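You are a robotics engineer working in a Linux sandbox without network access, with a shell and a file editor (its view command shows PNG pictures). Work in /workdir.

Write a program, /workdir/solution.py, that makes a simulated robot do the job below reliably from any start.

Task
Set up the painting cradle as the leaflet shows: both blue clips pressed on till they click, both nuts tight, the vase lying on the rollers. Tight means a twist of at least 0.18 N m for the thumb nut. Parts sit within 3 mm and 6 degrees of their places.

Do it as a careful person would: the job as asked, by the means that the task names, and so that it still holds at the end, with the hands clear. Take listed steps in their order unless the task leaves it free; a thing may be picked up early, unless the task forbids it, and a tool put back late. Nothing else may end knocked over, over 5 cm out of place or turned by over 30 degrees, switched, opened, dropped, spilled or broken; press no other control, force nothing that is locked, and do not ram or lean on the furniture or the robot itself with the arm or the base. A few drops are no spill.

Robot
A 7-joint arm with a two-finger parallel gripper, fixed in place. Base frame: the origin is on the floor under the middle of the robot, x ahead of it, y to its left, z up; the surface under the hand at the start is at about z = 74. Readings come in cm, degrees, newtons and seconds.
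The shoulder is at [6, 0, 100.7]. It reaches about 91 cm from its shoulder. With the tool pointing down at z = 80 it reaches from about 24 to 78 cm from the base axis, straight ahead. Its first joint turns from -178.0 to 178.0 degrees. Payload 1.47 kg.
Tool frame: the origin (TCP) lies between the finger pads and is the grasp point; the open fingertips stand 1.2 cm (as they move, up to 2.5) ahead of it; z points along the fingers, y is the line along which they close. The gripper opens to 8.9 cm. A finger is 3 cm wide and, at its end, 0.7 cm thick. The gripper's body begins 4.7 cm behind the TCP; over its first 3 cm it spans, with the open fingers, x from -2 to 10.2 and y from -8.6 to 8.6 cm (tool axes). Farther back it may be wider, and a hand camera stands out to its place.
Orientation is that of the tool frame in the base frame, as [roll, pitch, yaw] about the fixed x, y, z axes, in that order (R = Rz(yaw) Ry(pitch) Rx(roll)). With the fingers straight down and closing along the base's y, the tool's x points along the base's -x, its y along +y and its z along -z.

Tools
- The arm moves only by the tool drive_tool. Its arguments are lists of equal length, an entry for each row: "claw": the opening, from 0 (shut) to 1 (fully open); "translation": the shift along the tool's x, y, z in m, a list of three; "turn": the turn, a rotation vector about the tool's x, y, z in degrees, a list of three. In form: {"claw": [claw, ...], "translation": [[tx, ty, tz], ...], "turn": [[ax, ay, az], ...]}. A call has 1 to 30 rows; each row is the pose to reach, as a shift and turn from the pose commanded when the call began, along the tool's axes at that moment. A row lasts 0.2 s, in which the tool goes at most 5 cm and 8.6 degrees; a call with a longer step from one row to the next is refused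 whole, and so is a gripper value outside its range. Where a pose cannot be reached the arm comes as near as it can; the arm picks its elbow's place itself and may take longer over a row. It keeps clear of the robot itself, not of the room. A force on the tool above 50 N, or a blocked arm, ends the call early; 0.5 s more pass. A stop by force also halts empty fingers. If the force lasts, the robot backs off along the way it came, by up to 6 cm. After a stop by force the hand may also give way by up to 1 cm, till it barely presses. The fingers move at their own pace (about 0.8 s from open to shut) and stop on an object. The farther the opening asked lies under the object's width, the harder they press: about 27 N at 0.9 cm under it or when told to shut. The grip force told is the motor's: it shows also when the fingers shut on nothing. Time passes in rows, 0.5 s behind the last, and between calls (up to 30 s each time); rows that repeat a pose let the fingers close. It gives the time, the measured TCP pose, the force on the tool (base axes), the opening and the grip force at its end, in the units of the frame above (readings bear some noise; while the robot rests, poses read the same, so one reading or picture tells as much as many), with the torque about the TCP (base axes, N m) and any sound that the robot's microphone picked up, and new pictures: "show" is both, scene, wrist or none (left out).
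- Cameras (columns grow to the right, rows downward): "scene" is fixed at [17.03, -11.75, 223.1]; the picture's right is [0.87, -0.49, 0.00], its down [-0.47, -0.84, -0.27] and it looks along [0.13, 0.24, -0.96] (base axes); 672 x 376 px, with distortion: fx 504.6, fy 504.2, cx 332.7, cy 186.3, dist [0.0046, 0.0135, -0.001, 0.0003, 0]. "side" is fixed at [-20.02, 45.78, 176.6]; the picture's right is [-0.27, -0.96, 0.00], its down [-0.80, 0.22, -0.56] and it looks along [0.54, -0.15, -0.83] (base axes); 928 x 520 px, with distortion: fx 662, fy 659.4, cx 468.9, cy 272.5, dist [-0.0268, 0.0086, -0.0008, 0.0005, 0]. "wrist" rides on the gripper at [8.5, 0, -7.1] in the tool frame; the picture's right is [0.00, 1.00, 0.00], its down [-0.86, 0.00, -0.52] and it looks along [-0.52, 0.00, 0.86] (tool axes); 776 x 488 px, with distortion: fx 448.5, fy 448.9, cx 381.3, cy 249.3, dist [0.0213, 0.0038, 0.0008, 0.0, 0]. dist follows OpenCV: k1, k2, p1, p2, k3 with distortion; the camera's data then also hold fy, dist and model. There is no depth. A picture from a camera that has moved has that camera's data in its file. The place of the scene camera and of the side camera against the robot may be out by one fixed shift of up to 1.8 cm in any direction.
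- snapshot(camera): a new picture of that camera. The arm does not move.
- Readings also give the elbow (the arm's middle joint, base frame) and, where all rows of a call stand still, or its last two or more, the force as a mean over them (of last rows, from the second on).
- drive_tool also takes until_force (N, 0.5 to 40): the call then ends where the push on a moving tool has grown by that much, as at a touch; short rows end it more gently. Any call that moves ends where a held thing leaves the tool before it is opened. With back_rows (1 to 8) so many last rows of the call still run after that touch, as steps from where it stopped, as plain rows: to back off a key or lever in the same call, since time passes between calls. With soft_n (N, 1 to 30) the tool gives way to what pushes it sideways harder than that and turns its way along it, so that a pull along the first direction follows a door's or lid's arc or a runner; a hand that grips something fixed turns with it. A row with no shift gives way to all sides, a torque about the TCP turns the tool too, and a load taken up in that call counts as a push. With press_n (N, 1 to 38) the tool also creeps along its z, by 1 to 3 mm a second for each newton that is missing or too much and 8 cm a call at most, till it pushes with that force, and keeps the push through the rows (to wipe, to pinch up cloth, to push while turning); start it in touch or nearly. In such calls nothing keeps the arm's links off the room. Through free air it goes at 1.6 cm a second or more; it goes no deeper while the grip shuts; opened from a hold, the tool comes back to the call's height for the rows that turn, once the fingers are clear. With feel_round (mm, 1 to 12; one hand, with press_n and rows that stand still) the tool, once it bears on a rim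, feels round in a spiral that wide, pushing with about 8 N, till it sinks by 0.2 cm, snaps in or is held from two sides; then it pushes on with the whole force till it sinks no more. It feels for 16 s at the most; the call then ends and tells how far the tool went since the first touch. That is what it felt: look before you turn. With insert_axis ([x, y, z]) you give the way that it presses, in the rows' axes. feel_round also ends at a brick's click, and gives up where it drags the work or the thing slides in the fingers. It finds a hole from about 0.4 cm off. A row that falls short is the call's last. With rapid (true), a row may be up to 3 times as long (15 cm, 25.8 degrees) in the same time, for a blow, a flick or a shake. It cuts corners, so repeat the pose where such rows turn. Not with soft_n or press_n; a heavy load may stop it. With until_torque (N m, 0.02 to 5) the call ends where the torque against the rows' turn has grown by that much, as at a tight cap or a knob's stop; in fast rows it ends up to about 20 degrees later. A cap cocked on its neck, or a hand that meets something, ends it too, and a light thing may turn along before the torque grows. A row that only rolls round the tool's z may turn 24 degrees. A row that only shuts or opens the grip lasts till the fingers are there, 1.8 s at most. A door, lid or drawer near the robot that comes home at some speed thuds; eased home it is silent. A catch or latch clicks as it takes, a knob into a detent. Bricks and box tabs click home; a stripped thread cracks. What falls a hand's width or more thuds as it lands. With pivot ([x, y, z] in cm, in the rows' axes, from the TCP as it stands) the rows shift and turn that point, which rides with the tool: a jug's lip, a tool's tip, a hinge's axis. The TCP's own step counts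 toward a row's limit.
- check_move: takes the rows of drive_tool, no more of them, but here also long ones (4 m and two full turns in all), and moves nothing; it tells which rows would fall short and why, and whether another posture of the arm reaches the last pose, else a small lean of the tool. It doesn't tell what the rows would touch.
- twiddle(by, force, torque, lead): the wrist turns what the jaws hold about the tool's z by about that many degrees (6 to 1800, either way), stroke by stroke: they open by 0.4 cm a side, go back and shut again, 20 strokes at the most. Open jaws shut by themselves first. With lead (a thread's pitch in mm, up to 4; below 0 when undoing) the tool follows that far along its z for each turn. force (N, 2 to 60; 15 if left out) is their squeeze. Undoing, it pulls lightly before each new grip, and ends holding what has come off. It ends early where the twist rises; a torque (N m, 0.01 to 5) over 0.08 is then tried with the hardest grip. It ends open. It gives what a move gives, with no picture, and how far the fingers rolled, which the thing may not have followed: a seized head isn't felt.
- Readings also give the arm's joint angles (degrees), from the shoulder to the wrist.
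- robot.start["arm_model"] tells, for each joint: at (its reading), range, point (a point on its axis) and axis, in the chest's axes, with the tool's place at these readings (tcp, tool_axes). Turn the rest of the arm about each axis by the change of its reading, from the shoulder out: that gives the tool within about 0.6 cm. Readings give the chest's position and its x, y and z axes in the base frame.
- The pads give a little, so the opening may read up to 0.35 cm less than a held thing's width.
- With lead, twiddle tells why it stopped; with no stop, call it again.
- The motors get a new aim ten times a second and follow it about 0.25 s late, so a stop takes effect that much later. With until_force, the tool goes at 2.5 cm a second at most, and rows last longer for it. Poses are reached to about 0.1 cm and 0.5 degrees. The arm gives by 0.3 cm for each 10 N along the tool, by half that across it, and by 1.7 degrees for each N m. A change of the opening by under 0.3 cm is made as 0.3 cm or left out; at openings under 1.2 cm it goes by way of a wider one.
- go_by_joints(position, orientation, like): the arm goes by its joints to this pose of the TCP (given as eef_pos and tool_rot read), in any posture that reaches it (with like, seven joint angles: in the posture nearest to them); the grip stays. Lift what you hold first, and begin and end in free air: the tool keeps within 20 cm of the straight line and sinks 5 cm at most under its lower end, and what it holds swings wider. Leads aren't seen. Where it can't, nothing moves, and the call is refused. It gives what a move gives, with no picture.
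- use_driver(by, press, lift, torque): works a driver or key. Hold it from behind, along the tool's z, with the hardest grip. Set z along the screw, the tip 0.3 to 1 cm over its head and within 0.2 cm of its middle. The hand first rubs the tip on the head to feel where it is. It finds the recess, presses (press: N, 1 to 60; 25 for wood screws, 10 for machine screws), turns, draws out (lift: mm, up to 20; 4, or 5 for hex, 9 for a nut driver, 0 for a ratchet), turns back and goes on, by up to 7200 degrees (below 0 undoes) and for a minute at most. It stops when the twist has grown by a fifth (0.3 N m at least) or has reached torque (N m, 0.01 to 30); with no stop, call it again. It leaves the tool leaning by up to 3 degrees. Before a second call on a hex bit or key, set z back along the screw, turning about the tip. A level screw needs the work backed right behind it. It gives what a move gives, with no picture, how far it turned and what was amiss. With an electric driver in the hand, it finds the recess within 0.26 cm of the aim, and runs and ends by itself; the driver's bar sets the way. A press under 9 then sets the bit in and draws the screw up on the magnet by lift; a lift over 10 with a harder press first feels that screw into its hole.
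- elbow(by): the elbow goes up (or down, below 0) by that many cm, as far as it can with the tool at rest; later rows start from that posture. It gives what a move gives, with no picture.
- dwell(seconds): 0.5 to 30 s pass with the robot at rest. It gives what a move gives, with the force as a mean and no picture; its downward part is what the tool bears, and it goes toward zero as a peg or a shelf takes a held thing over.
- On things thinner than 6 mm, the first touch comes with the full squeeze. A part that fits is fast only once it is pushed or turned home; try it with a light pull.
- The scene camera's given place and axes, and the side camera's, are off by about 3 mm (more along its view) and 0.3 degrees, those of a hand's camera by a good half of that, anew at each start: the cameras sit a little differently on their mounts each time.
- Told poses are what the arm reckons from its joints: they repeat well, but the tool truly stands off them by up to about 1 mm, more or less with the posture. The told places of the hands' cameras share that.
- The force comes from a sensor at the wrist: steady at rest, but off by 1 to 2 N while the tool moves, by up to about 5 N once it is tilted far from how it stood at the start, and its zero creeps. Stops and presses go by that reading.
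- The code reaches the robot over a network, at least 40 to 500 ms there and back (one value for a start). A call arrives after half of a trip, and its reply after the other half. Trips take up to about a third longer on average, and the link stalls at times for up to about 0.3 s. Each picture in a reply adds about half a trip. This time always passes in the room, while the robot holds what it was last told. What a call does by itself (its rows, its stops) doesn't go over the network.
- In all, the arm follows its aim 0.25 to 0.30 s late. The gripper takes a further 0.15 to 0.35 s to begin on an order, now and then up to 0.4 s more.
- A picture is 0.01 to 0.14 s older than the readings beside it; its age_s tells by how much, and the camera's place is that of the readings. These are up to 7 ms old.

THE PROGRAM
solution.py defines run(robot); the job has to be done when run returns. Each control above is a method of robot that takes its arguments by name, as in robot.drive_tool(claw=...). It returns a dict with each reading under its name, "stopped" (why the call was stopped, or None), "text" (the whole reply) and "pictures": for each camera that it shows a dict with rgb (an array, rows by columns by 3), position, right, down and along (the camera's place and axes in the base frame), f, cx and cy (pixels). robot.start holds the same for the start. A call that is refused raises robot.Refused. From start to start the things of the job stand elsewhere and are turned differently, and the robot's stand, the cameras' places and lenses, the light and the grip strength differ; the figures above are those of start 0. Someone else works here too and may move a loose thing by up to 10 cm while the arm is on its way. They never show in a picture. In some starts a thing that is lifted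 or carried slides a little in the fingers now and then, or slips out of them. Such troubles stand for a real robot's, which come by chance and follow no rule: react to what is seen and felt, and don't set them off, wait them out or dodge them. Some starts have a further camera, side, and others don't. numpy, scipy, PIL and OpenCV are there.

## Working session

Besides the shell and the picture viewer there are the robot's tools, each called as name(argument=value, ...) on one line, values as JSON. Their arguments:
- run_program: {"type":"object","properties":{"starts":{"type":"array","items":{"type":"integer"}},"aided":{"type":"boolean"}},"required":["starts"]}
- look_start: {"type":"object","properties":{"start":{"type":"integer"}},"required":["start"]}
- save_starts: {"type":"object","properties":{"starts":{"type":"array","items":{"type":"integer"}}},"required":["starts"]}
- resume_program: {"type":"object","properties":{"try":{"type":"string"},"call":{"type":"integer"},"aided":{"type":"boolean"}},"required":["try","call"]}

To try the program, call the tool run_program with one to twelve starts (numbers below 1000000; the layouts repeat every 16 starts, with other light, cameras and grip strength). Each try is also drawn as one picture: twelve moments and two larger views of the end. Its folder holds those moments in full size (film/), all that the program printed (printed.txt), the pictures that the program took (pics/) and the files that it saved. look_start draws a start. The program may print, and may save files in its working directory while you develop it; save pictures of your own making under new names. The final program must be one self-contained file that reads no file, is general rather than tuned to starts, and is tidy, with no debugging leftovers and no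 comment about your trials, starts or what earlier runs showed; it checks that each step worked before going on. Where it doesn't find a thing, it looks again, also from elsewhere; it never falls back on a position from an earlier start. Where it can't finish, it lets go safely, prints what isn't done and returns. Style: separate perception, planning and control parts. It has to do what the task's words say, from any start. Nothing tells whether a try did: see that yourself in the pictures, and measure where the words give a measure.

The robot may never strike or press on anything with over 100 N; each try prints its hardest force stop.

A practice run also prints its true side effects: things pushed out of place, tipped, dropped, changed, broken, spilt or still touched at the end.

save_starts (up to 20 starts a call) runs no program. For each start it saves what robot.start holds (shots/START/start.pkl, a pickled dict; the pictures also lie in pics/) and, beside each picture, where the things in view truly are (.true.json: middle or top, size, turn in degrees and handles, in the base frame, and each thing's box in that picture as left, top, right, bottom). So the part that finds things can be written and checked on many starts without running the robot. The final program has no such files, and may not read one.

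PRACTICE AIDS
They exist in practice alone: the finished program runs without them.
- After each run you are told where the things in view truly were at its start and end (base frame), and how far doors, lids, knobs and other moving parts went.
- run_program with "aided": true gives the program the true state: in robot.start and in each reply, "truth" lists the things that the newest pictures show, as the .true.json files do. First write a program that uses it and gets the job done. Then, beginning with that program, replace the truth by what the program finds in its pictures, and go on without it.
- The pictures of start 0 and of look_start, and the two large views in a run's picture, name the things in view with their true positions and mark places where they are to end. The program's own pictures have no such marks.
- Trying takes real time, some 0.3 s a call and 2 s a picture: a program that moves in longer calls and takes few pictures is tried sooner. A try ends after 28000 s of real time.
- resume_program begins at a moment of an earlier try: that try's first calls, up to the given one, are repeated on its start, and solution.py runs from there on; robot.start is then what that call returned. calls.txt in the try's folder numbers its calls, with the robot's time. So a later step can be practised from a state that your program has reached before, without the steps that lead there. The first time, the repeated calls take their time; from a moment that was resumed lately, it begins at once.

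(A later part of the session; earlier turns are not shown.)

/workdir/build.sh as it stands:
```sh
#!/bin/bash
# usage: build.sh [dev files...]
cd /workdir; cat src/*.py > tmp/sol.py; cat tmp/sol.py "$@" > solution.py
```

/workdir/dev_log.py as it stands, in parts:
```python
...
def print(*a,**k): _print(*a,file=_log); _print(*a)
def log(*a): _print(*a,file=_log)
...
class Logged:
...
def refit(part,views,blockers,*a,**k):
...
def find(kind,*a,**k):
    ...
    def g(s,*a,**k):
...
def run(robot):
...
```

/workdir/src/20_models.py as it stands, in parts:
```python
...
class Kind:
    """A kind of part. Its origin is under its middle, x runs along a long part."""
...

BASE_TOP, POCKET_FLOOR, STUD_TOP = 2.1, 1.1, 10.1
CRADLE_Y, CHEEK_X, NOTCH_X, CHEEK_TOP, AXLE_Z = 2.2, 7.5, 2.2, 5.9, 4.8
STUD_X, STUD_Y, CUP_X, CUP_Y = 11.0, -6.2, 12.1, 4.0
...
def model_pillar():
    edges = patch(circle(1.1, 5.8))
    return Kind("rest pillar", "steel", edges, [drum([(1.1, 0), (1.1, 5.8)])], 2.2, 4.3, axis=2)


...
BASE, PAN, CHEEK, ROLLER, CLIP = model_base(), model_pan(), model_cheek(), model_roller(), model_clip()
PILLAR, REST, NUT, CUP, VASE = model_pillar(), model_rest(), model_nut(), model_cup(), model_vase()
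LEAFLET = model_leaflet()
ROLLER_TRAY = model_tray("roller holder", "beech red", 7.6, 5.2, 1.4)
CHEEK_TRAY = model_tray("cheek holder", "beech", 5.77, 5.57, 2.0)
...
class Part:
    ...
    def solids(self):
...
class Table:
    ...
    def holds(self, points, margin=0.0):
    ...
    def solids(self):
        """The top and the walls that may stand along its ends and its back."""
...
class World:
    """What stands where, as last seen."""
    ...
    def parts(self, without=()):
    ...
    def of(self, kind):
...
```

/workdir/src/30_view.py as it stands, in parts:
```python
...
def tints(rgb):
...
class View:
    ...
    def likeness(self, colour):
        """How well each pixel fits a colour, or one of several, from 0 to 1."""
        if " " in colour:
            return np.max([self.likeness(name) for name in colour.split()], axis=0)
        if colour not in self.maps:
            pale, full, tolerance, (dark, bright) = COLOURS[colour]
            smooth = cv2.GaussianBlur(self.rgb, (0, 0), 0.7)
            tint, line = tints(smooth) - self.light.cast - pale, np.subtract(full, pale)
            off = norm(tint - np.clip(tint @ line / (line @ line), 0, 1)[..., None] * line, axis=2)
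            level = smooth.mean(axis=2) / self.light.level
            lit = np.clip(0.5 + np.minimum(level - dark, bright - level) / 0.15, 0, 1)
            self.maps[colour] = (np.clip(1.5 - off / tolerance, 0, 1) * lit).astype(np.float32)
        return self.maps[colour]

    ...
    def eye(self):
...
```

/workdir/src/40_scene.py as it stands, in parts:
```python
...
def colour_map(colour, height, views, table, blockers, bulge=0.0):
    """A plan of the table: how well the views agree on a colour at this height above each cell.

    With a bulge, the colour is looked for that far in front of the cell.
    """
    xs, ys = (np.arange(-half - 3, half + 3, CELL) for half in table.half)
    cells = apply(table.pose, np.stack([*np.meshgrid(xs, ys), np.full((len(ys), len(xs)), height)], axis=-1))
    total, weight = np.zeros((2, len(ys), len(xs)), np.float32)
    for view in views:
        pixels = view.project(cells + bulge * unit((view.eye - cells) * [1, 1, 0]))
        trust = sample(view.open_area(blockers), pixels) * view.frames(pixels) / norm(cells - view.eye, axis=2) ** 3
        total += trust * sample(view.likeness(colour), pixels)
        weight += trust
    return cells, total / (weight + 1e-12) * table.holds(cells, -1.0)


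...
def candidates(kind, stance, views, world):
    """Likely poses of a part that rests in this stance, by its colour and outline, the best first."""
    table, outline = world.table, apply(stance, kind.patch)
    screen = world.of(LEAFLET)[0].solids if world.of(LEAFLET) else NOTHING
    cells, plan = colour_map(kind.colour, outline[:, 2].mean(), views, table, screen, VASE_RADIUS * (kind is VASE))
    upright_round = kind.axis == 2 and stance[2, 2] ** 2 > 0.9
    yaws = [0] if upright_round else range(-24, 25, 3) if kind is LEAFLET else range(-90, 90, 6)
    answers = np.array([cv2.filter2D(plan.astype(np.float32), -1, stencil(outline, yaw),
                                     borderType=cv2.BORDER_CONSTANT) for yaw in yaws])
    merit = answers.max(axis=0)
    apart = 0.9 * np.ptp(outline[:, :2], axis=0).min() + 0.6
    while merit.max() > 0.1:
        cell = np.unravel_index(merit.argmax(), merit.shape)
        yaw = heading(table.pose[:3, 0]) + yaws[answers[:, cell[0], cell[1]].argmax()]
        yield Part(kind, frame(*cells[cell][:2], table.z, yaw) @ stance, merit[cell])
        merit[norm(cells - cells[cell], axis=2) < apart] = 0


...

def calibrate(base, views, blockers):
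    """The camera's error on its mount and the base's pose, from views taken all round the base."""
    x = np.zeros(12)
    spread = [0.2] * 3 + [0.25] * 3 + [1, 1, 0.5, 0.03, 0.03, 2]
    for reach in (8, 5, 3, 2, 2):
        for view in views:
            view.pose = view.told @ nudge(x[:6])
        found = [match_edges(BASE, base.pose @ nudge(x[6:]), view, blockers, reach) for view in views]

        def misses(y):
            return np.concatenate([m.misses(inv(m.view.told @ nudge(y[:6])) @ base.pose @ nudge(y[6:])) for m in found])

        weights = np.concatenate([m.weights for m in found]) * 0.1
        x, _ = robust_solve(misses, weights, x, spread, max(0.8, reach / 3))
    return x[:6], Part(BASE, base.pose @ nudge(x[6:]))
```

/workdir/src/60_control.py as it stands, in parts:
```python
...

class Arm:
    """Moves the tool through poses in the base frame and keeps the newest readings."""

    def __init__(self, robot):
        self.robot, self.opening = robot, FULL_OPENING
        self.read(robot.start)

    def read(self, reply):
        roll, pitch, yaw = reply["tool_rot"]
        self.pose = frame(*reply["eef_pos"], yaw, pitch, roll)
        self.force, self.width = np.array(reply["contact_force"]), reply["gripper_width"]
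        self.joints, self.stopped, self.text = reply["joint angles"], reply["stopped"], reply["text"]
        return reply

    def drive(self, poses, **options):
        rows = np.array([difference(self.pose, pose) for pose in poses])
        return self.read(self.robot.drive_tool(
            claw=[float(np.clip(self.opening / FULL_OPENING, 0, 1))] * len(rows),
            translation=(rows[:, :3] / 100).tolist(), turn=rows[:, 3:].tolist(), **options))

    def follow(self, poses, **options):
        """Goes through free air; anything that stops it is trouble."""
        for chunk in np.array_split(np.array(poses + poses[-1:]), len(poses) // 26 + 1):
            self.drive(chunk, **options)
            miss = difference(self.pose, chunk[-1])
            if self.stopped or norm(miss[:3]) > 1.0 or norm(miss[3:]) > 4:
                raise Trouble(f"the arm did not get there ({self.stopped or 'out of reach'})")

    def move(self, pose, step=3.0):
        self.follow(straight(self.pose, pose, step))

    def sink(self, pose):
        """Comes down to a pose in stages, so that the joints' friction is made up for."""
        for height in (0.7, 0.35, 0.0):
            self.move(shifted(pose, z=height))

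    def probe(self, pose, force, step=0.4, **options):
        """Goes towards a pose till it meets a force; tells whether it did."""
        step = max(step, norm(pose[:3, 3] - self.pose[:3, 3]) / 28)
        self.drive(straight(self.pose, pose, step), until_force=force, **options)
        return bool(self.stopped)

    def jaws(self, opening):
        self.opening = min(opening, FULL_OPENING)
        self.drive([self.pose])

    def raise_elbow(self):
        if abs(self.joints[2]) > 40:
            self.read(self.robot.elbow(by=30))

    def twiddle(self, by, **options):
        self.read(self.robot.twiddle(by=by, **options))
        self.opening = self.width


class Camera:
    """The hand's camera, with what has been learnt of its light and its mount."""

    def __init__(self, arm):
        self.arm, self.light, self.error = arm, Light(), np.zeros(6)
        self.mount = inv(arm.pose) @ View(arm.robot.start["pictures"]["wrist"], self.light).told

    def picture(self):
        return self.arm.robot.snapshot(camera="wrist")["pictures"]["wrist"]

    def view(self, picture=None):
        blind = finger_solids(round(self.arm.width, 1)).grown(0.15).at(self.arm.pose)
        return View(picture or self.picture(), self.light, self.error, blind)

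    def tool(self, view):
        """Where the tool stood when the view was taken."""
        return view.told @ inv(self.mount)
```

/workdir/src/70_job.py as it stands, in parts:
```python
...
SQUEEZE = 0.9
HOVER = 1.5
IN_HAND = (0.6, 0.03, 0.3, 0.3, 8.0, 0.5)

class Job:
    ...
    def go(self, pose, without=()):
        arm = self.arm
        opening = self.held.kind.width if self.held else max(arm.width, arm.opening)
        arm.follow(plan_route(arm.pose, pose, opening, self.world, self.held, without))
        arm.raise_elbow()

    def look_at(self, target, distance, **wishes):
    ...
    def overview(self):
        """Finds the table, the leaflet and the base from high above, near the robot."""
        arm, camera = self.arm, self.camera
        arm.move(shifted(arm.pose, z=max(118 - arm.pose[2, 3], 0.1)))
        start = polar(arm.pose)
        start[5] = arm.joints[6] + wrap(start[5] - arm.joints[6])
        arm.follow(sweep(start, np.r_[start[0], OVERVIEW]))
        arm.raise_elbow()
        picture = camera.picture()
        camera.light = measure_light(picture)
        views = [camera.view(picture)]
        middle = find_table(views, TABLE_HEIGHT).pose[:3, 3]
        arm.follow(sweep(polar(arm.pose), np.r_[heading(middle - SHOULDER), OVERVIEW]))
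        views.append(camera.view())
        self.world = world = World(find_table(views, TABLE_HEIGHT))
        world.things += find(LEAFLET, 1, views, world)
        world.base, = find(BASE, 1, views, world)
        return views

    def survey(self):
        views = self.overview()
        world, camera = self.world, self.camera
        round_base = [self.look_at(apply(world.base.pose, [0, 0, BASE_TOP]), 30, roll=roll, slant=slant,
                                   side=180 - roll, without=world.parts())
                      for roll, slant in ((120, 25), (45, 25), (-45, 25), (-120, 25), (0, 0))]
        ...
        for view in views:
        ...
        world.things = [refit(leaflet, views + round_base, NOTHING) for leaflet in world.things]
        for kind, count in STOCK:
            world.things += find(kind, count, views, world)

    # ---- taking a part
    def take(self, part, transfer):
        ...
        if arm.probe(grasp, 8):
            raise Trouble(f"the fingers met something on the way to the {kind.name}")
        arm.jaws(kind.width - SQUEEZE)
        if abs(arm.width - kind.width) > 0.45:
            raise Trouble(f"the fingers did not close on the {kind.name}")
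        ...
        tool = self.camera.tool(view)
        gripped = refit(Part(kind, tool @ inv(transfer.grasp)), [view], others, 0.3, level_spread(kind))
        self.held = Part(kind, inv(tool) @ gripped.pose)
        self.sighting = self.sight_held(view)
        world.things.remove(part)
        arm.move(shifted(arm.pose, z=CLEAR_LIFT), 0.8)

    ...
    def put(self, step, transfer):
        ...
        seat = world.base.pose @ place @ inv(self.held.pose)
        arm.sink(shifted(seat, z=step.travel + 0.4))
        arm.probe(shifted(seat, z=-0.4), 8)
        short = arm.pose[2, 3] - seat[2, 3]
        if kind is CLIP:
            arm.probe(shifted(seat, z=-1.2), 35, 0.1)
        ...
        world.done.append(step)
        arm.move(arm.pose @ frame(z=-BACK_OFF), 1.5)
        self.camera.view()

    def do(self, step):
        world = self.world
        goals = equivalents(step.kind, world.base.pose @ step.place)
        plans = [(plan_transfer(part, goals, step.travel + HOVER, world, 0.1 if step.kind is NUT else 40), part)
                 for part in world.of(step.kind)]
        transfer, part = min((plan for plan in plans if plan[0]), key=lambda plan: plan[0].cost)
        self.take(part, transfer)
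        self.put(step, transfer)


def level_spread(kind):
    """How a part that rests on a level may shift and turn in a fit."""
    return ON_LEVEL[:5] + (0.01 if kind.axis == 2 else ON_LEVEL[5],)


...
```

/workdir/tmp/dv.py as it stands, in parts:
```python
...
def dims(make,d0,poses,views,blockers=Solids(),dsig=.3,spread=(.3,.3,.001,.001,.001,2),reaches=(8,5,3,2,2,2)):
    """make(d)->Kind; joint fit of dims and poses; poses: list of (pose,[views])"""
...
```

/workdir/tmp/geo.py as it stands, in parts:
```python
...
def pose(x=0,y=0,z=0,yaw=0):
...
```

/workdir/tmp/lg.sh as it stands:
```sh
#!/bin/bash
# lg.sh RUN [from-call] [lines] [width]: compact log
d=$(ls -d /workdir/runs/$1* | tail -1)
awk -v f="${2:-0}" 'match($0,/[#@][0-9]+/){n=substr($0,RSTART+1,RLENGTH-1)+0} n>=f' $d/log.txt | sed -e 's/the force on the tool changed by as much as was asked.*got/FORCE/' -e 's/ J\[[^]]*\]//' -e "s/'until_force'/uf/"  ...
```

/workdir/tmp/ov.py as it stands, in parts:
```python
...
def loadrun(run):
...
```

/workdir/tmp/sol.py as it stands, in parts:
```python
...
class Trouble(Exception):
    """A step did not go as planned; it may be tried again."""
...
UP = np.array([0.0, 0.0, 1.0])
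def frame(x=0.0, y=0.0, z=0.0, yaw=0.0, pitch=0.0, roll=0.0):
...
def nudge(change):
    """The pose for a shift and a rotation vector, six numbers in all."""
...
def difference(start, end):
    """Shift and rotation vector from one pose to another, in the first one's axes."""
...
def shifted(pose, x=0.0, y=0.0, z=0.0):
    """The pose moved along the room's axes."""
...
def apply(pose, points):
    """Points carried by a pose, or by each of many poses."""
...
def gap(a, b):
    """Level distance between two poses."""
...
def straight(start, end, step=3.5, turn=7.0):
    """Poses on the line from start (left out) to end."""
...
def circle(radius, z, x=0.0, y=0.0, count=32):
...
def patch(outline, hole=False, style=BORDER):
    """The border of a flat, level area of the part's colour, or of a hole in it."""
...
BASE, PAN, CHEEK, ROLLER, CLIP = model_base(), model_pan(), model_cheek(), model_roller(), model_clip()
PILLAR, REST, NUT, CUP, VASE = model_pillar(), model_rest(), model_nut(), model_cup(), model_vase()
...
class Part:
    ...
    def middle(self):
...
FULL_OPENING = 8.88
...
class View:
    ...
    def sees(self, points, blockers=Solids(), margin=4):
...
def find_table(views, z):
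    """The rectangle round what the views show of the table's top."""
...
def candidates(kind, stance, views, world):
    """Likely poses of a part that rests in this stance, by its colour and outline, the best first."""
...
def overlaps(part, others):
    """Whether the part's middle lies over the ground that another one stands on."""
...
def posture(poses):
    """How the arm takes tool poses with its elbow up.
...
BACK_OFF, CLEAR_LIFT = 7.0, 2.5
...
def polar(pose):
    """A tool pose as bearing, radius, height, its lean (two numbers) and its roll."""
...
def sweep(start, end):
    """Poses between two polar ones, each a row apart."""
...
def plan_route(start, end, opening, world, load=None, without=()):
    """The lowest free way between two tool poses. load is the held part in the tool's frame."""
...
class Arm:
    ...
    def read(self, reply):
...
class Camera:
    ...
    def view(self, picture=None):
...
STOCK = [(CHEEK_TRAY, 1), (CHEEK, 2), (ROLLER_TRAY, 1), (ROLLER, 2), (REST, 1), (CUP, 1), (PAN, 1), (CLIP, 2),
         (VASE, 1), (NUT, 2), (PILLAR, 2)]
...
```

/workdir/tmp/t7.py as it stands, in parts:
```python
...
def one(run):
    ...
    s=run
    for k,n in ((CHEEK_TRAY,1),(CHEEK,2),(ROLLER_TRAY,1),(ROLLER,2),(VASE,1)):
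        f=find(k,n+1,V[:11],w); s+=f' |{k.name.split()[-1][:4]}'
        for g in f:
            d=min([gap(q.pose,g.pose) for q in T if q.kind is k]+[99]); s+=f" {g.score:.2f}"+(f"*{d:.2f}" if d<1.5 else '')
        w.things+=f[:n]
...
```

View /workdir/tmp/a.png

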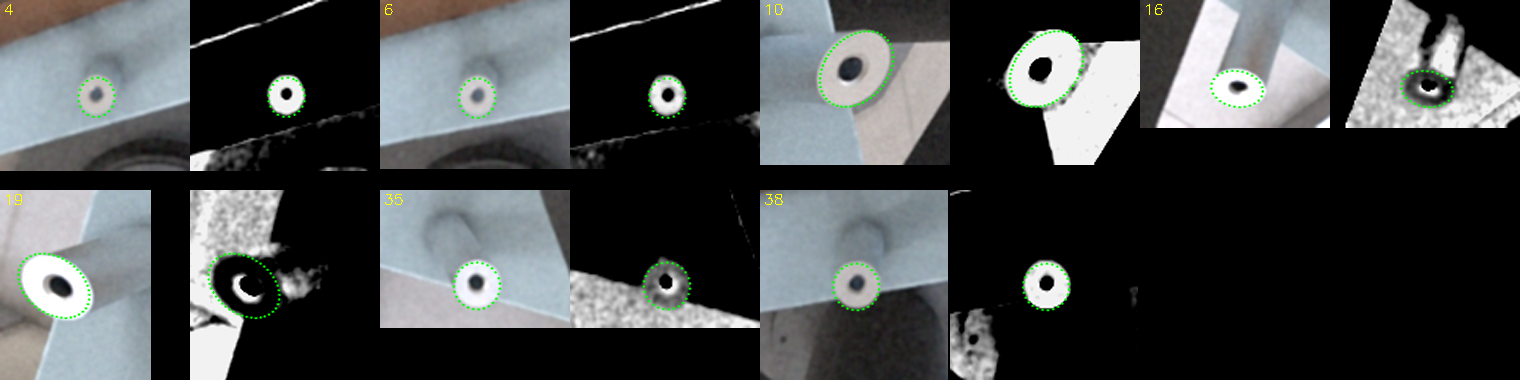

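```bash
cd /workdir; python - <<'E'
p='src/30_view.py'; s=open(p).read()
s=s.replace('''            tint, line = tints(smooth) - self.light.cast - pale, np.subtract(full, pale)
''','''            tint = (tints(smooth) - self.light.cast) * np.clip((250 - smooth.max(axis=2, keepdims=True)) / 15, 0, 1)
            tint, line = tint - pale, np.subtract(full, pale)
''')
open(p,'w').write(s)
p='src/20_models.py'; s=open(p).read()
s=s.replace("edges = patch(circle(1.1, 5.8))\n","edges = patch(circle(1.1, 5.8)) + patch(circle(0.38, 5.8), hole=True)\n")
open(p,'w').write(s)
E
./build.sh; python - <<'E'
import sys; sys.path.insert(0,'tmp')
from ov import *
D,mount=loadrun('011_start8'); V=[v for n,(m,v) in D.items() if n<8 or 22<n<51]; print(len(V))
w=World(find_table(V,73.9)); print(w.table.half, apply(inv(w.table.pose),[28.4,18.8,74])); w.things+=find(LEAFLET,1,V[:2],w); w.base=find(BASE,1,V[:2],w)[0]
for k,n in STOCK[:-1]: w.things+=find(k,n,V,w)
for c in itertools.islice(candidates(PILLAR,np.eye(4),V,w),12): print(c.middle,c.score,overlaps(c,w.parts()),refit(c,V,w.solids()).score)
q=Part(PILLAR,frame(28.4,18.8,74)); 
for n in (10,16,19):
    v=D[n][1]; make=lambda d: Kind('p','steel',patch(circle(d[0],5.8))+patch(circle(d[1],5.8),hole=True),PILLAR.bodies)
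    dims(make,np.array([1.1,.38]),[q.pose],[[v]])
E
```

```text
12
[60.104 29.345] [  3.96  -26.375   0.1  ]
[ 66.065 -23.065  76.8  ] 0.8403225 False 0.27206454
[52.913 37.181 76.8  ] 0.8277938 False 0.9917355
[79.641 46.09  76.8  ] 0.7491275 False 0.5685847
[52.913 72.819 76.8  ] 0.7152092 False 0.38677028
[32.336 92.547 76.8  ] 0.66944134 False 0.3803419
[19.82  96.578 76.8  ] 0.6267602 False 0.34239748
[10.911 34.211 76.8  ] 0.62110287 False 0.43398276
[51.004 74.728 76.8  ] 0.61896735 False 0.38223627
[ 53.125 -10.125  76.8  ] 0.60980827 False 0.36530668
[48.67  76.637 76.8  ] 0.6096974 False 0.34764442
[28.518 18.725 76.8  ] 0.6075501 False 0.9618106
[-2.666 47.787 76.8  ] 0.59465975 False 0.34515706
p dims [1.102 0.317] sd [0.007 0.02 ] pose [ 0.108  0.009 -0.    -0.021] in 0.88 51
p dims [1.077 0.373] sd [0.085 0.073] pose [ 0.013  0.089 -0.     0.   ] in 0.35 26
p dims [1.538 0.275] sd [0.031 0.043] pose [ 0.072  0.092 -0.     0.036] in 0.27 55
```

```bash
cd /workdir; python - <<'E'
p='src/40_scene.py'; s=open(p).read()
s=s.replace("    return cells, total / (weight + 1e-12) * table.holds(cells, -1.0)\n","    return cells, total / (weight + 1e-12)\n")
s=s.replace('''    merit = answers.max(axis=0)
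    apart = 0.9 * np.ptp(outline[:, :2], axis=0).min() + 0.6
''','''    apart = 0.9 * np.ptp(outline[:, :2], axis=0).min() + 0.6
    merit = answers.max(axis=0) * table.holds(cells, 8.0 if kind is LEAFLET else 0.5)
''')
open(p,'w').write(s)
p='src/20_models.py'; s=open(p).read()
s=s.replace("patch(circle(0.38, 5.8), hole=True)","patch(circle(0.34, 5.8), hole=True)")
open(p,'w').write(s)
p='tmp/t7.py'; s=open(p).read()
s=s.replace("((CHEEK_TRAY,1),(CHEEK,2),(ROLLER_TRAY,1),(ROLLER,2),(VASE,1))","STOCK").replace("f=find(k,n+1,V[:11],w); s+=f' |{k.name.split()[-1][:4]}'","f=find(k,n+1,V[:11],w); s+=f' |{k.name.split()[-1][:3]}'").replace("""s+=f" {g.score:.2f}"+(f"*{d:.2f}" if d<1.5 else '')""","""s+=f" {100*g.score:.0f}"+("" if d<.35 else f"*{d:.1f}" if d<1.5 else 'x')""")
s=s.replace("    s=run\n","    s=run[9:]+f' {w.things[0].score:.2f} {gap(w.things[0].pose,[p for p in T if p.kind is LEAFLET][0].pose):.1f}'\n")
open(p,'w').write(s)
E
./build.sh; OMP_NUM_THREADS=1 python tmp/t7.py
```

```text
16 0.69 0.1 |hol 85 39x |che 84 78 45x |hol 87 |rol 93 91 |res 71 |cup 96 |pan 87 |cli 88 81 |vas 64 |nut 96 94 36x |pil 100 100 47x 9s
17 0.91 0.1 |hol 91 36x |che 84 82 42x |hol 85 42x |rol 100 95 |res 65 |cup 71 |pan 91 |cli 92 85 |vas 63 |nut 100 92 |pil 100 100 37x 9s
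18 0.56 0.1 |hol 90 43x |che 78 73 50x |hol 88 |rol 99 94 |res 93 |cup 80 |pan 94 |cli 90 87 |vas 62 |nut 100 89 61x |pil 100 100 53x 9s
19 0.55 0.2 |hol 89 40x |che 81 80 48x |hol 88 |rol 97 96 |res 97 |cup 83 |pan 91 |cli 89 75 |vas 60 |nut 100 100 47x |pil 99 96 46x 9s
20 0.65 0.3 |hol 88 42x |che 73 69 45x |hol 83 |rol 96 95 |res 95 |cup 95 |pan 81 |cli 88 81 |vas 71 |nut 93 91 |pil 98 95 56x 9s
21 0.65 0.4 |hol 75 |che 78 70 44x |hol 85 |rol 96 84 |res 95 |cup 68 |pan 87 |cli 77 77 |vas 54 |nut 82 69 |pil 77 72 53x 9s
22 0.59 0.2 |hol 80 45x |che 75 74 49x |hol 82 |rol 96 92 |res 71 |cup 97 |pan 93 |cli 85 83 |vas 47 |nut 100 96 51x |pil 99 94 52x 9s
24 0.84 0.0 |hol 75 42x |che 72 71 38x |hol 93 |rol 86 82 |res 69 |cup 65 |pan 81 |cli 91 86 |vas 44 |nut 85 78 36x |pil 91 89 9s
25 0.74 0.1 |hol 85 |che 76 75 46x |hol 85 |rol 88 85 |res 71 |cup 80 |pan 90 44x |cli 90 87 |vas 66 |nut 93 92 44x |pil 99 100 9s
26 0.62 0.2 |hol 89 44x |che 86 80 53x |hol 89 |rol 96 96 |res 62 |cup 87 |pan 93 |cli 88 81 |vas 63 |nut 100 97 49x |pil 99 100 38x 9s
27 0.63 0.1 |hol 90 40x |che 79 79 44x |hol 88 |rol 99 93 |res 71 |cup 100 |pan 94 |cli 90 75 |vas 61 |nut 98 96 |pil 100 100 9s
29 0.58 0.3 |hol 84 48x |che 75 75 47x |hol 81 |rol 96 91 |res 59 |cup 84 |pan 88 |cli 87 89 |vas 60 |nut 100 100 |pil 100 98 43x 9s
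30 0.55 0.1 |hol 85 37x |che 76 76 43x |hol 86 |rol 95 97 |res 61 |cup 91 |pan 88 |cli 92 82 |vas 59 |nut 100 93 |pil 99 100 45x 9s
31 0.83 0.1 |hol 96 39x |che 84 78 46x |hol 86 |rol 98 91 |res 71 |cup 84 |pan 88 |cli 95 83 |vas 62 |nut 98 90 |pil 100 100 40x 9s
```

```bash
cd /workdir; python - <<'E'
p='src/60_control.py'; s=open(p).read()
a=s.index('class Arm'); b=s.index('class Camera')
s=s[:a]+'''class Arm:
    """Moves the tool through poses in the base frame and keeps the newest readings."""

    def __init__(self, robot):
        self.robot, self.opening = robot, FULL_OPENING
        self.read(robot.start)

    def read(self, reply, aim=None):
        """Takes in a reply. Rows count from the commanded pose, which the readings scatter about."""
        roll, pitch, yaw = reply["tool_rot"]
        self.pose = frame(*reply["eef_pos"], yaw, pitch, roll)
        self.force, self.width = np.array(reply["contact_force"]), reply["gripper_width"]
        self.joints, self.elbow = reply["joint angles"], np.array(reply["elbow"])
        self.stopped, self.text = reply["stopped"], reply["text"]
        self.aim = self.pose if aim is None or self.stopped else aim @ nudge(0.3 * difference(aim, self.pose))

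    def drive(self, poses, **options):
        rows = np.array([difference(self.aim, pose) for pose in poses])
        reply = self.robot.drive_tool(claw=[float(np.clip(self.opening / FULL_OPENING, 0, 1))] * len(rows),
                                      translation=(rows[:, :3] / 100).tolist(), turn=rows[:, 3:].tolist(), **options)
        self.read(reply, None if "press_n" in options else poses[-1])

    def follow(self, poses):
        """Goes through free air; anything that stops it is trouble."""
        for chunk in np.array_split(np.array(poses + poses[-1:]), len(poses) // 26 + 1):
            self.drive(chunk)
            miss = difference(self.pose, chunk[-1])
            if self.stopped or norm(miss[:3]) > 1.0 or norm(miss[3:]) > 4:
                raise Trouble(f"the arm did not get there ({self.stopped or 'out of reach'})")

    def move(self, pose, step=3.0):
        self.follow(straight(self.aim, pose, step))

    def probe(self, pose, force, step=0.3):
        """Goes towards a pose till it meets a force; tells whether it did."""
        step = max(step, norm(pose[:3, 3] - self.aim[:3, 3]) / 28)
        self.drive(straight(self.aim, pose, step), until_force=force)
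        return bool(self.stopped)

    def feel_in(self, force, width):
        """Presses straight down and feels round, width millimetres wide, for the way in."""
        self.drive([self.aim] * 3, press_n=force, feel_round=width, insert_axis=(-UP @ self.aim[:3, :3]).tolist())

    def jaws(self, opening):
        self.opening = min(opening, FULL_OPENING)
        self.drive([self.aim])

    def raise_elbow(self):
        if self.elbow[2] < posture(self.pose)[2][2] - 4:
            self.read(self.robot.elbow(by=30), self.aim)

    def twiddle(self, by, **options):
        self.read(self.robot.twiddle(by=by, **options))
        self.opening = self.width


'''+s[b:]
open(p,'w').write(s)
p='src/70_job.py'; s=open(p).read()
s=s.replace('''        gripped = refit(Part(kind, tool @ inv(transfer.grasp)), [view], others, 0.3, level_spread(kind))
''','''        gripped = Part(kind, tool @ inv(transfer.grasp))
        gripped = Part(kind, shifted(gripped.pose, z=seen.middle[2] - gripped.middle[2]))
        gripped = refit(gripped, [view], others, 0.3, SQUARED)
''')
s=s.replace("IN_HAND =","SQUARED = (0.3, 0.3, 0.01, 0.01, 0.01, 0.01)\nIN_HAND =")
s=s.replace('''        arm.sink(shifted(seat, z=step.travel + 0.4))
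        arm.probe(shifted(seat, z=-0.4), 8)
        short = arm.pose[2, 3] - seat[2, 3]
''','''        arm.move(shifted(seat, z=step.travel + 0.5))
        arm.probe(shifted(seat, z=-0.4), 8)
        short = arm.pose[2, 3] - seat[2, 3]
        log('short',short,(arm.pose[:3,3]-seat[:3,3]))
        if short > 0.25 and kind is not NUT and kind is not CLIP:
            arm.feel_in(18, 3)
            short = arm.pose[2, 3] - seat[2, 3]
            log('short',short,(arm.pose[:3,3]-seat[:3,3]))
''')
s=s.replace("plan_route(arm.pose, pose,","plan_route(arm.aim, pose,").replace("arm.move(shifted(arm.pose, z=CLEAR_LIFT)","arm.move(shifted(arm.aim, z=CLEAR_LIFT)").replace("arm.move(arm.pose @ frame(z=-BACK_OFF)","arm.move(arm.aim @ frame(z=-BACK_OFF)")
s=s.replace("start = polar(arm.pose)","start = polar(arm.aim)").replace("sweep(polar(arm.pose)","sweep(polar(arm.aim)")
open(p,'w').write(s)
E
./build.sh dev_log.py
```

```text
(no output)
```

run_program(starts=[8], aided=true)

```text
start 8: the program ran to its end; ended at 265 s after 119 calls; force stops 0; side effects: cr keeper0 is still touched; cr roller1 is still touched; picture: runs/012_start8/film.png
truly, at the start (base frame, cm): cradle base middle [38.9, 34.7, 79.0], turned -45.0 degrees; drip pan middle [57.3, 20.4, 74.9], turned -56.0 degrees; slotted cheek middle [25.4, 67.1, 78.0], turned -44.0 degrees; rubber roller middle [-1.9, 64.6, 75.4], turned -131.0 degrees; rest pillar middle [28.4, 18.8, 76.9], turned -140.0 degrees; slotted cheek middle [29.8, 62.9, 78.0], turned -44.0 degrees; rubber roller middle [11.5, 41.0, 75.4], turned 146.0 degrees; rest pillar middle [52.9, 37.1, 76.9], turned -92.0 degrees; hand rest middle [29.8, 25.0, 74.6], turned -41.0 degrees; brush cup middle [73.6, 8.8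, 76.4], turned -173.0 degrees; half painted vase middle [72.9, 24.4, 80.0], turned 174.0 degrees; keeper clip middle [13.4, 71.0, 74.9], turned -53.0 degrees; thumb nut middle [46.3, 9.4, 74.9], turned 149.0 degrees; keeper clip middle [24.0, 78.3, 74.9], turned 19.0 degrees; thumb nut middle [48.0, 15.8, 74.9], turned -174.0 degrees; leaflet middle [56.5, 52.2, 87.3], turned -45.0 degrees
truly, at the end (base frame, cm): cradle base middle [38.9, 34.7, 79.0], turned -45.0 degrees; drip pan middle [40.6, 36.1, 75.9], turned 135.0 degrees; slotted cheek middle [45.8, 30.9, 78.2], turned -45.0 degrees; rubber roller middle [38.8, 34.7, 79.6], turned -45.0 degrees; rest pillar middle [28.4, 18.8, 76.9], turned -140.0 degrees; slotted cheek middle [35.1, 41.6, 78.2], turned -45.0 degrees; rubber roller middle [40.8, 36.8, 82.3], turned 133.0 degrees; rest pillar middle [52.9, 37.1, 76.9], turned -92.0 degrees; hand rest middle [29.8, 25.0, 74.6], turned -41.0 degrees; brush cup middle [73.6, 8.8, 76.4], turned -173.0 degrees; half painted vase middle [72.9, 24.4, 80.0], turned 174.0 degrees; keeper clip middle [35.2, 42.4, 84.9], turned -44.0 degrees; thumb nut middle [46.3, 9.4, 74.9], turned 149.0 degrees; keeper clip middle [24.0, 78.3, 74.9], turned 19.0 degrees; thumb nut middle [48.0, 15.8, 74.9], turned -174.0 degrees; roller holder middle [19.8, 53.0, 74.7], turned -45.0 degrees
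```

```bash
cd /workdir; tmp/lg.sh 012 40 200 260 | grep -v "^  #[0-9]* d[0-9]*  t" | grep -v "find\|elbow\|File\|\^\|~~"
```

```text
  #41 d20 {uf: 8} t101 p[57.3,20.56,77.29] r[-179.9,-0.1,-56.4] F[0.1,0.0,-0.1] w8.0 g0.0 
    @43 take drip pan s0.64 d[-0.04 -0.03  0.02  0.    0.   -0.  ] err[-0.04  0.07 -0.04] 0.6 tilt0
    @43 sight_held drip pan s0.67 d[ 0.08 -0.09  0.03  0.56  0.29 -0.33] err[ 0.03 -0.02 -0.01] 0.3 tilt0
> put @44 drip pan cost0.9 lean0/0 open8.0/6.8
    @47 sight_held drip pan s0.66 d[-0.02 -0.    0.02 -0.05  0.05 -0.24] err[ 0.12  0.   -0.04] -0.2 tilt0
    @47 put cradle base s0.98 d[ 0.01 -0.02 -0.   -0.01 -0.03  0.04] err[ 0.04 -0.03 -0.05] 0.0 tilt0
  #49 d7 {uf: 8} t119 p[40.53,36.24,78.31] r[-179.9,-0.1,135.0] F[-1.1,-0.9,5.6] w5.38 g23.0 
short -0.0515057274925681 [ 0.07  0.05 -0.05]
> take @52 slotted cheek cost0.6 lean0/0 open3.8/2.6
    @54 take slotted cheek s0.75 d[-0.03 -0.06 -0.   -0.01  0.    0.02] err[ 0.04  0.06 -0.07] 0.4 tilt0
  #56 d20 {uf: 8} t136 p[29.81,62.93,79.91] r[-179.8,0.1,46.4] F[0.0,0.2,0.1] w3.78 g0.0 
    @58 take slotted cheek s0.84 d[-0.07 -0.12 -0.01 -0.   -0.   -0.  ] err[ 0.01  0.03 -0.07] 0.4 tilt0
    @58 sight_held slotted cheek s0.75 d[-0.03 -0.04 -0.04 -0.07 -0.03  0.03] err[-0.02 -0.01 -0.12] 0.4 tilt0
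> put @59 slotted cheek cost0.6 lean0/0 open3.8/2.6
    @61 sight_held slotted cheek s0.79 d[-0.04 -0.05 -0.04 -0.2   0.11 -0.02] err[-0.06 -0.11 -0.14] 0.1 tilt0
    @61 put cradle base s0.92 d[-0.02 -0.02  0.03  0.08 -0.05 -0.01] err[ 0.02 -0.05 -0.03] -0.0 tilt0
  #63 d7 {uf: 8} t147 p[35.22,41.57,80.81] r[179.9,-0.4,44.7] F[-0.5,-0.1,0.2] w1.21 g24.7 stopped in row 6: FORCE
short 0.6062517684813287 [-0.02 -0.05  0.61]
  #64 d3 {'press_n': 18,'feel_round': 3,'insert_axis': [-0.01,-0.0,1.0]} t150 p[35.14,41.53,80.03] r[179.8,0.0,44.6] F[0.1,-0.4,0.0] w1.21 g24.1 the tool went since the first touch: [-0.09,-0.07,-0.74] | stopped in row 3: it sank and bears again,or is held fro
short -0.17374823151867247 [-0.1  -0.09 -0.17]
> take @67 slotted cheek cost0.5 lean5/5 open3.8/2.6
    @69 take slotted cheek s0.82 d[-0.04 -0.03 -0.01  0.   -0.    0.06] err[ 0.12  0.02 -0.08] 0.4 tilt0
  #71 d20 {uf: 8} t164 p[25.47,67.11,79.85] r[180.0,-5.0,46.5] F[0.0,0.1,0.1] w3.78 g0.0 
    @73 take slotted cheek s0.72 d[-0.08 -0.12 -0.   -0.    0.    0.  ] err[ 0.09  0.02 -0.09] -0.5 tilt0
    @73 sight_held slotted cheek s0.71 d[-0.07 -0.07  0.02 -1.21  1.13  0.02] err[ 0.02 -0.05 -0.07] -0.4 tilt0
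> put @74 slotted cheek cost0.5 lean5/5 open3.8/2.6
    @76 sight_held slotted cheek s0.70 d[-0.19 -0.17 -0.41  0.77 -0.64  0.33] err[-0.15 -0.14 -0.51] 0.2 tilt0
    @76 put cradle base s0.90 d[-0.02  0.03 -0.02  0.03 -0.04  0.02] err[-0.   -0.02 -0.04] 0.0 tilt0
  #78 d7 {uf: 8} t178 p[45.76,30.99,80.08] r[179.9,-4.9,44.8] F[0.2,0.1,0.6] w1.21 g19.9 stopped in row 7: FORCE
short -0.08141870605615509 [-0.02  0.   -0.08]
> take @81 rubber roller cost0.6 lean5/5 open5.4/4.2
    @84 take rubber roller s0.86 d[-0.08 -0.11 -0.01  0.01 -0.02 -0.02] err[ 0.05 -0.05 -0.11] -0.3 tilt0
  #86 d21 {uf: 8} t196 p[-1.88,64.55,76.86] r[179.9,4.9,48.8] F[0.0,0.1,0.1] w5.38 g0.0 
    @88 take rubber roller s0.84 d[-0.03 -0.08  0.02  0.   -0.   -0.  ] err[ 0.02 -0.05 -0.08] -0.3 tilt0
    @88 sight_held rubber roller s0.89 d[-0.04 -0.05  0.07 -0.07  0.07 -0.02] err[-0.02 -0.11 -0.01] -0.3 tilt0
> put @89 rubber roller cost0.6 lean5/5 open5.4/4.2
    @92 sight_held rubber roller s0.86 d[ 0.05 -0.05  0.06 -0.06 -0.08 -0.03] err[ 0.1  -0.06  0.03] -0.2 tilt0
    @92 put cradle base s0.99 d[ 0.02 -0.04 -0.   -0.   -0.   -0.05] err[ 0.02 -0.06 -0.05] -0.0 tilt0
  #94 d8 {uf: 8} t212 p[38.83,34.75,81.05] r[180.0,4.9,134.9] F[-0.1,0.3,2.1] w2.77 g27.5 
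short -0.2732709114623333 [ 0.01  0.06 -0.27]
> take @97 rubber roller cost1.4 lean0/0 open5.4/3.4
    @99 take rubber roller s0.93 d[-0.06 -0.03  0.01 -0.   -0.    0.  ] err[ 0.02  0.05 -0.08] -0.1 tilt0
  #101 d20 {uf: 8} t226 p[11.49,41.01,77.19] r[180.0,0.0,145.9] F[0.1,0.1,0.1] w5.34 g0.0 
    @103 take rubber roller s0.26 d[-0.17 -0.11 -0.    0.    0.    0.  ] err[ 5.07 -3.11 -0.08] -6.0 tilt27
    @103 sight_held rubber roller s0.25 d[ 0.   -0.02  0.07 -0.05 -0.03  0.57] err[ 5.08 -3.13 -0.01] -5.4 tilt27
> put @104 rubber roller cost1.4 lean0/0 open5.4/3.4
    @106 sight_held rubber roller s0.43 d[ 0.14 -0.01 -0.57  0.39  0.2  -0.08] err[3.34 3.09 2.64] -0.1 tilt9
    @106 put cradle base s1.00 d[ 0.53 -0.5   0.    0.    0.    0.06] err[ 0.55 -0.57 -0.05] 0.0 tilt0
  #108 d9 {uf: 8} t239 p[42.76,37.33,81.5] r[-179.9,-0.6,135.3] F[-1.8,-1.8,3.3] w2.81 g22.5 
short -0.2015410943667746 [ 0.01  0.01 -0.2 ]
> take @111 keeper clip cost1.5 lean15/15 open4.6/3.4
    @113 take keeper clip s0.97 d[-0.07 -0.08 -0.01  0.   -0.    0.01] err[ 0.05 -0.01 -0.1 ] 0.1 tilt0
  #115 d20 {uf: 8} t256 p[13.63,71.05,77.19] r[180.0,-15.0,37.1] F[-0.1,0.2,0.0] w4.6 g0.0 
    @117 take keeper clip s0.95 d[-0.16 -0.16  0.    0.   -0.   -0.  ] err[ 0.08 -0.05 -0.1 ] 0.1 tilt0
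    @117 sight_held keeper clip s0.89 d[ 0.03  0.01  0.27 -1.26  1.65  0.15] err[ 0.1  -0.04  0.17] 0.3 tilt0
> put @118 keeper clip cost1.5 lean15/15 open4.6/3.4
! put Trouble: the arm did not get there (out of reach)
Traceback (most recent call last):
<run_path>.Trouble: the arm did not get there (out of reach)

cpu 15.304088636000001
```

```bash
cd /workdir; tmp/lg.sh 012 98 10 220; tmp/lg.sh 012 119 1 300;  python tmp/ov.py 012_start8 99 103 106 111 97 76 raw; tail -5 runs/012_start8/printed.txt
```

```text
  #98 d16  t220 p[11.61,41.01,84.14] r[-179.9,0.0,145.9] F[0.0,0.2,0.1] w5.34 g0.0 
    @99 take rubber roller s0.93 d[-0.06 -0.03  0.01 -0.   -0.    0.  ] err[ 0.02  0.05 -0.08] -0.1 tilt0
  #100 d2  t221 p[11.52,40.92,83.17] r[-179.9,0.0,145.9] F[0.1,0.1,0.2] w5.34 g0.1 
  #101 d20 {uf: 8} t226 p[11.49,41.01,77.19] r[180.0,0.0,145.9] F[0.1,0.1,0.1] w5.34 g0.0 
  #102 d1  t228 p[11.47,40.99,77.21] r[-179.9,0.0,146.0] F[-0.4,-0.4,0.7] w2.92 g25.7 
    @103 take rubber roller s0.26 d[-0.17 -0.11 -0.    0.    0.    0.  ] err[ 5.07 -3.11 -0.08] -6.0 tilt27
    @103 sight_held rubber roller s0.25 d[ 0.   -0.02  0.07 -0.05 -0.03  0.57] err[ 5.08 -3.13 -0.01] -5.4 tilt27
  #104 d5  t230 p[11.52,41.05,79.65] r[-179.9,0.2,145.9] F[0.0,0.1,-1.5] w2.81 g23.5 
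> put @104 rubber roller cost1.4 lean0/0 open5.4/3.4
  #105 d21  t235 p[42.23,37.84,84.73] r[-179.9,-0.3,135.0] F[0.4,0.0,0.4] w2.81 g23.3 
  #119 d20  t265 p[35.24,42.49,87.16] r[178.8,-16.1,46.1] F[-11.6,12.1,20.0] w1.95 g21.5 
```

View /workdir/tmp/a.png

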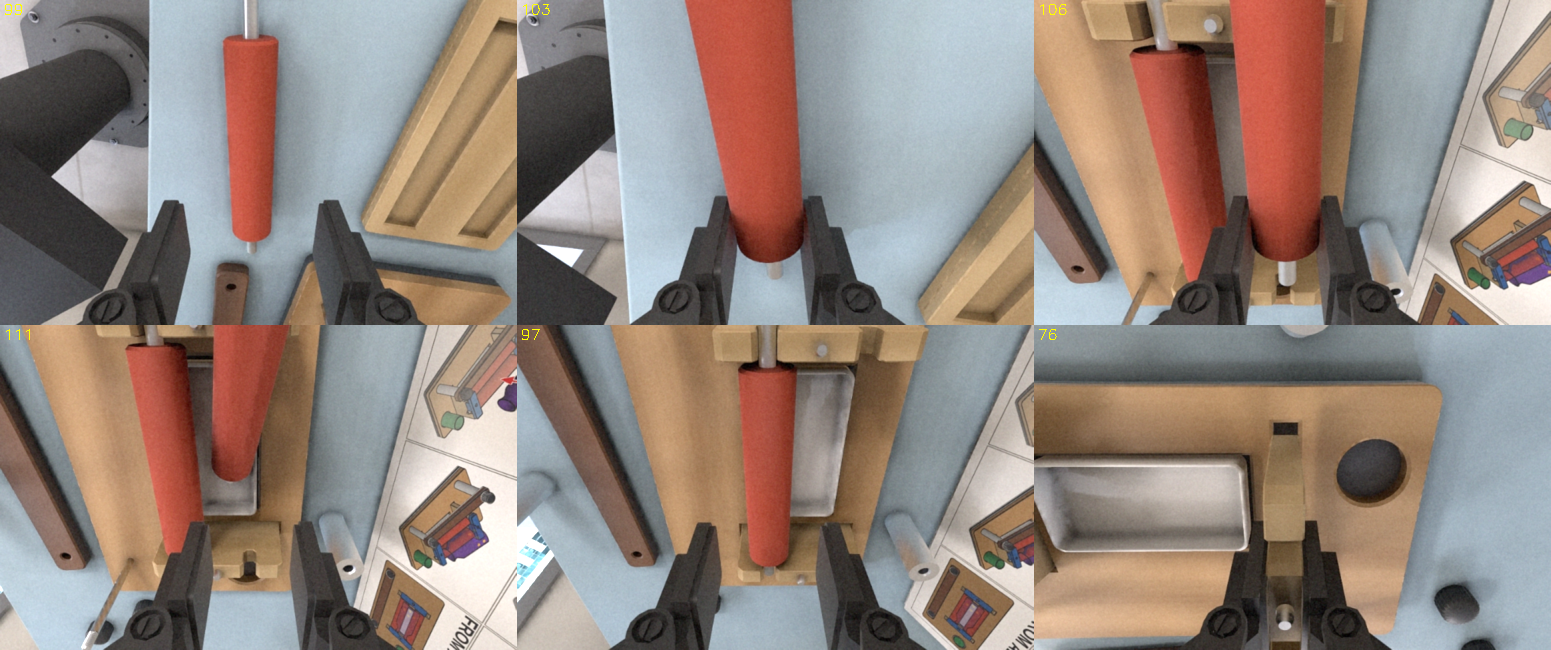

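```bash
cd /workdir; python - <<'E'
p='src/20_models.py'; s=open(p).read()
s=s.replace("BASE_TOP, POCKET_FLOOR, STUD_TOP = 2.1, 1.1, 10.1","BASE_TOP, POCKET_FLOOR, STUD_TOP = 2.1, 1.0, 10.1")
s=s.replace("2.2, 7.5, 2.2, 5.9, 4.8","2.2, 7.5, 2.2, 5.9, 4.6")
open(p,'w').write(s)
p='src/40_scene.py'; s=open(p).read()
s=s.replace('''def calibrate(''','''def take_stock(world, views, wanted):
    """Drops the loose things that the views contradict and adds the missing ones that they show.

    Returns the kinds that are still missing.
    """
    for thing in [thing for thing in world.things if thing.kind is not LEAFLET]:
        blockers = world.solids(without=[thing] + world.of(ROLLER_TRAY))
        points = apply(thing.pose, thing.kind.edges.start)
        if any(view.sees(points, blockers).mean() > 0.6 for view in views) and thing.kind is not VASE:
            if refit(thing, views, blockers, 0.4).score < 0.7 * thing.score:
                world.things.remove(thing)
    for kind, count in wanted:
        if count > len(world.of(kind)):
            world.things += find(kind, count - len(world.of(kind)), views, world)
    return [kind for kind, count in wanted if count > len(world.of(kind))]


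def calibrate(''')
open(p,'w').write(s)
p='src/70_job.py'; s=open(p).read()
s=s.replace('''        for kind, count in STOCK:
            world.things += find(kind, count, views, world)
''','''        take_stock(world, views, STOCK)

    def search(self, spot):
        """Looks round a spot for what is missing."""
        world = self.world
        wanted = [(kind, count - sum(step.kind is kind for step in world.done)) for kind, count in STOCK]
        views = [self.look_at(spot, 36, slant=slant, side=side, without=world.parts())
                 for slant, side in ((20, 60), (20, -60))]
        take_stock(world, views, wanted)
''')
s=s.replace('''        arm.jaws(kind.width - SQUEEZE)
''','''        again = refit(seen, [self.camera.view()], others, 0.4, level_spread(kind))
        if again.score < 0.6 * seen.score or gap(again.pose, seen.pose) > 0.4:
            raise Trouble(f"the {kind.name} has moved")
        arm.jaws(kind.width - SQUEEZE)
''')
s=s.replace('''    def do(self, step):
        world = self.world
''','''    def do(self, step):
        for _ in range(3):
            try:
                return self.attempt(step)
            except Trouble:
                if self.held:
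                    raise
                self.arm.move(self.arm.aim @ frame(z=-BACK_OFF))
                self.world.things.remove(self.chosen)
                self.search(self.chosen.middle)

    def attempt(self, step):
        world = self.world
''')
s=s.replace("        self.take(part, transfer)\n","        self.chosen = part\n        self.take(part, transfer)\n")
open(p,'w').write(s)
E
./build.sh dev_log.py
```

```text
(no output)
```

run_program(starts=[8], aided=true)

```text
start 8: the program ran to its end; ended at 436 s after 198 calls; force stops 0; side effects: none; picture: runs/013_start8/film.png
truly, at the start (base frame, cm): cradle base middle [38.9, 34.7, 79.0], turned -45.0 degrees; drip pan middle [57.3, 20.4, 74.9], turned -56.0 degrees; slotted cheek middle [25.4, 67.1, 78.0], turned -44.0 degrees; rubber roller middle [-1.9, 64.6, 75.4], turned -131.0 degrees; rest pillar middle [28.4, 18.8, 76.9], turned -140.0 degrees; slotted cheek middle [29.8, 62.9, 78.0], turned -44.0 degrees; rubber roller middle [11.5, 41.0, 75.4], turned 146.0 degrees; rest pillar middle [52.9, 37.1, 76.9], turned -92.0 degrees; hand rest middle [29.8, 25.0, 74.6], turned -41.0 degrees; brush cup middle [73.6, 8.8, 76.4], turned -173.0 degrees; half painted vase middle [72.9, 24.4, 80.0], turned 174.0 degrees; keeper clip middle [13.4, 71.0, 74.9], turned -53.0 degrees; thumb nut middle [46.3, 9.4, 74.9], turned 149.0 degrees; keeper clip middle [24.0, 78.3, 74.9], turned 19.0 degrees; thumb nut middle [48.0, 15.8, 74.9], turned -174.0 degrees; leaflet middle [56.5, 52.2, 87.3], turned -45.0 degrees
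truly, at the end (base frame, cm): cradle base middle [38.9, 34.7, 79.0], turned -45.0 degrees; drip pan middle [40.4, 36.3, 75.9], turned 135.0 degrees; slotted cheek middle [45.8, 31.0, 78.2], turned -45.0 degrees; rubber roller middle [38.8, 34.7, 79.6], turned -45.0 degrees; rest pillar middle [26.7, 38.1, 78.9], turned -25.0 degrees; slotted cheek middle [35.2, 41.6, 78.2], turned -45.0 degrees; rubber roller middle [42.0, 37.8, 79.6], turned 135.0 degrees; rest pillar middle [42.4, 22.5, 78.9], turned 115.0 degrees; hand rest middle [34.5, 30.4, 82.4], turned 135.0 degrees; brush cup middle [73.6, 8.8, 76.4], turned -173.0 degrees; half painted vase middle [72.9, 24.4, 80.0], turned 174.0 degrees; keeper clip middle [35.2, 41.6, 80.7], turned -45.0 degrees; thumb nut middle [46.3, 9.4, 74.9], turned 149.0 degrees; keeper clip middle [45.8, 31.0, 80.7], turned -45.0 degrees; thumb nut middle [48.0, 15.8, 74.9], turned -174.0 degrees; leaflet middle [56.5, 52.2, 87.3], turned -45.0 degrees
```

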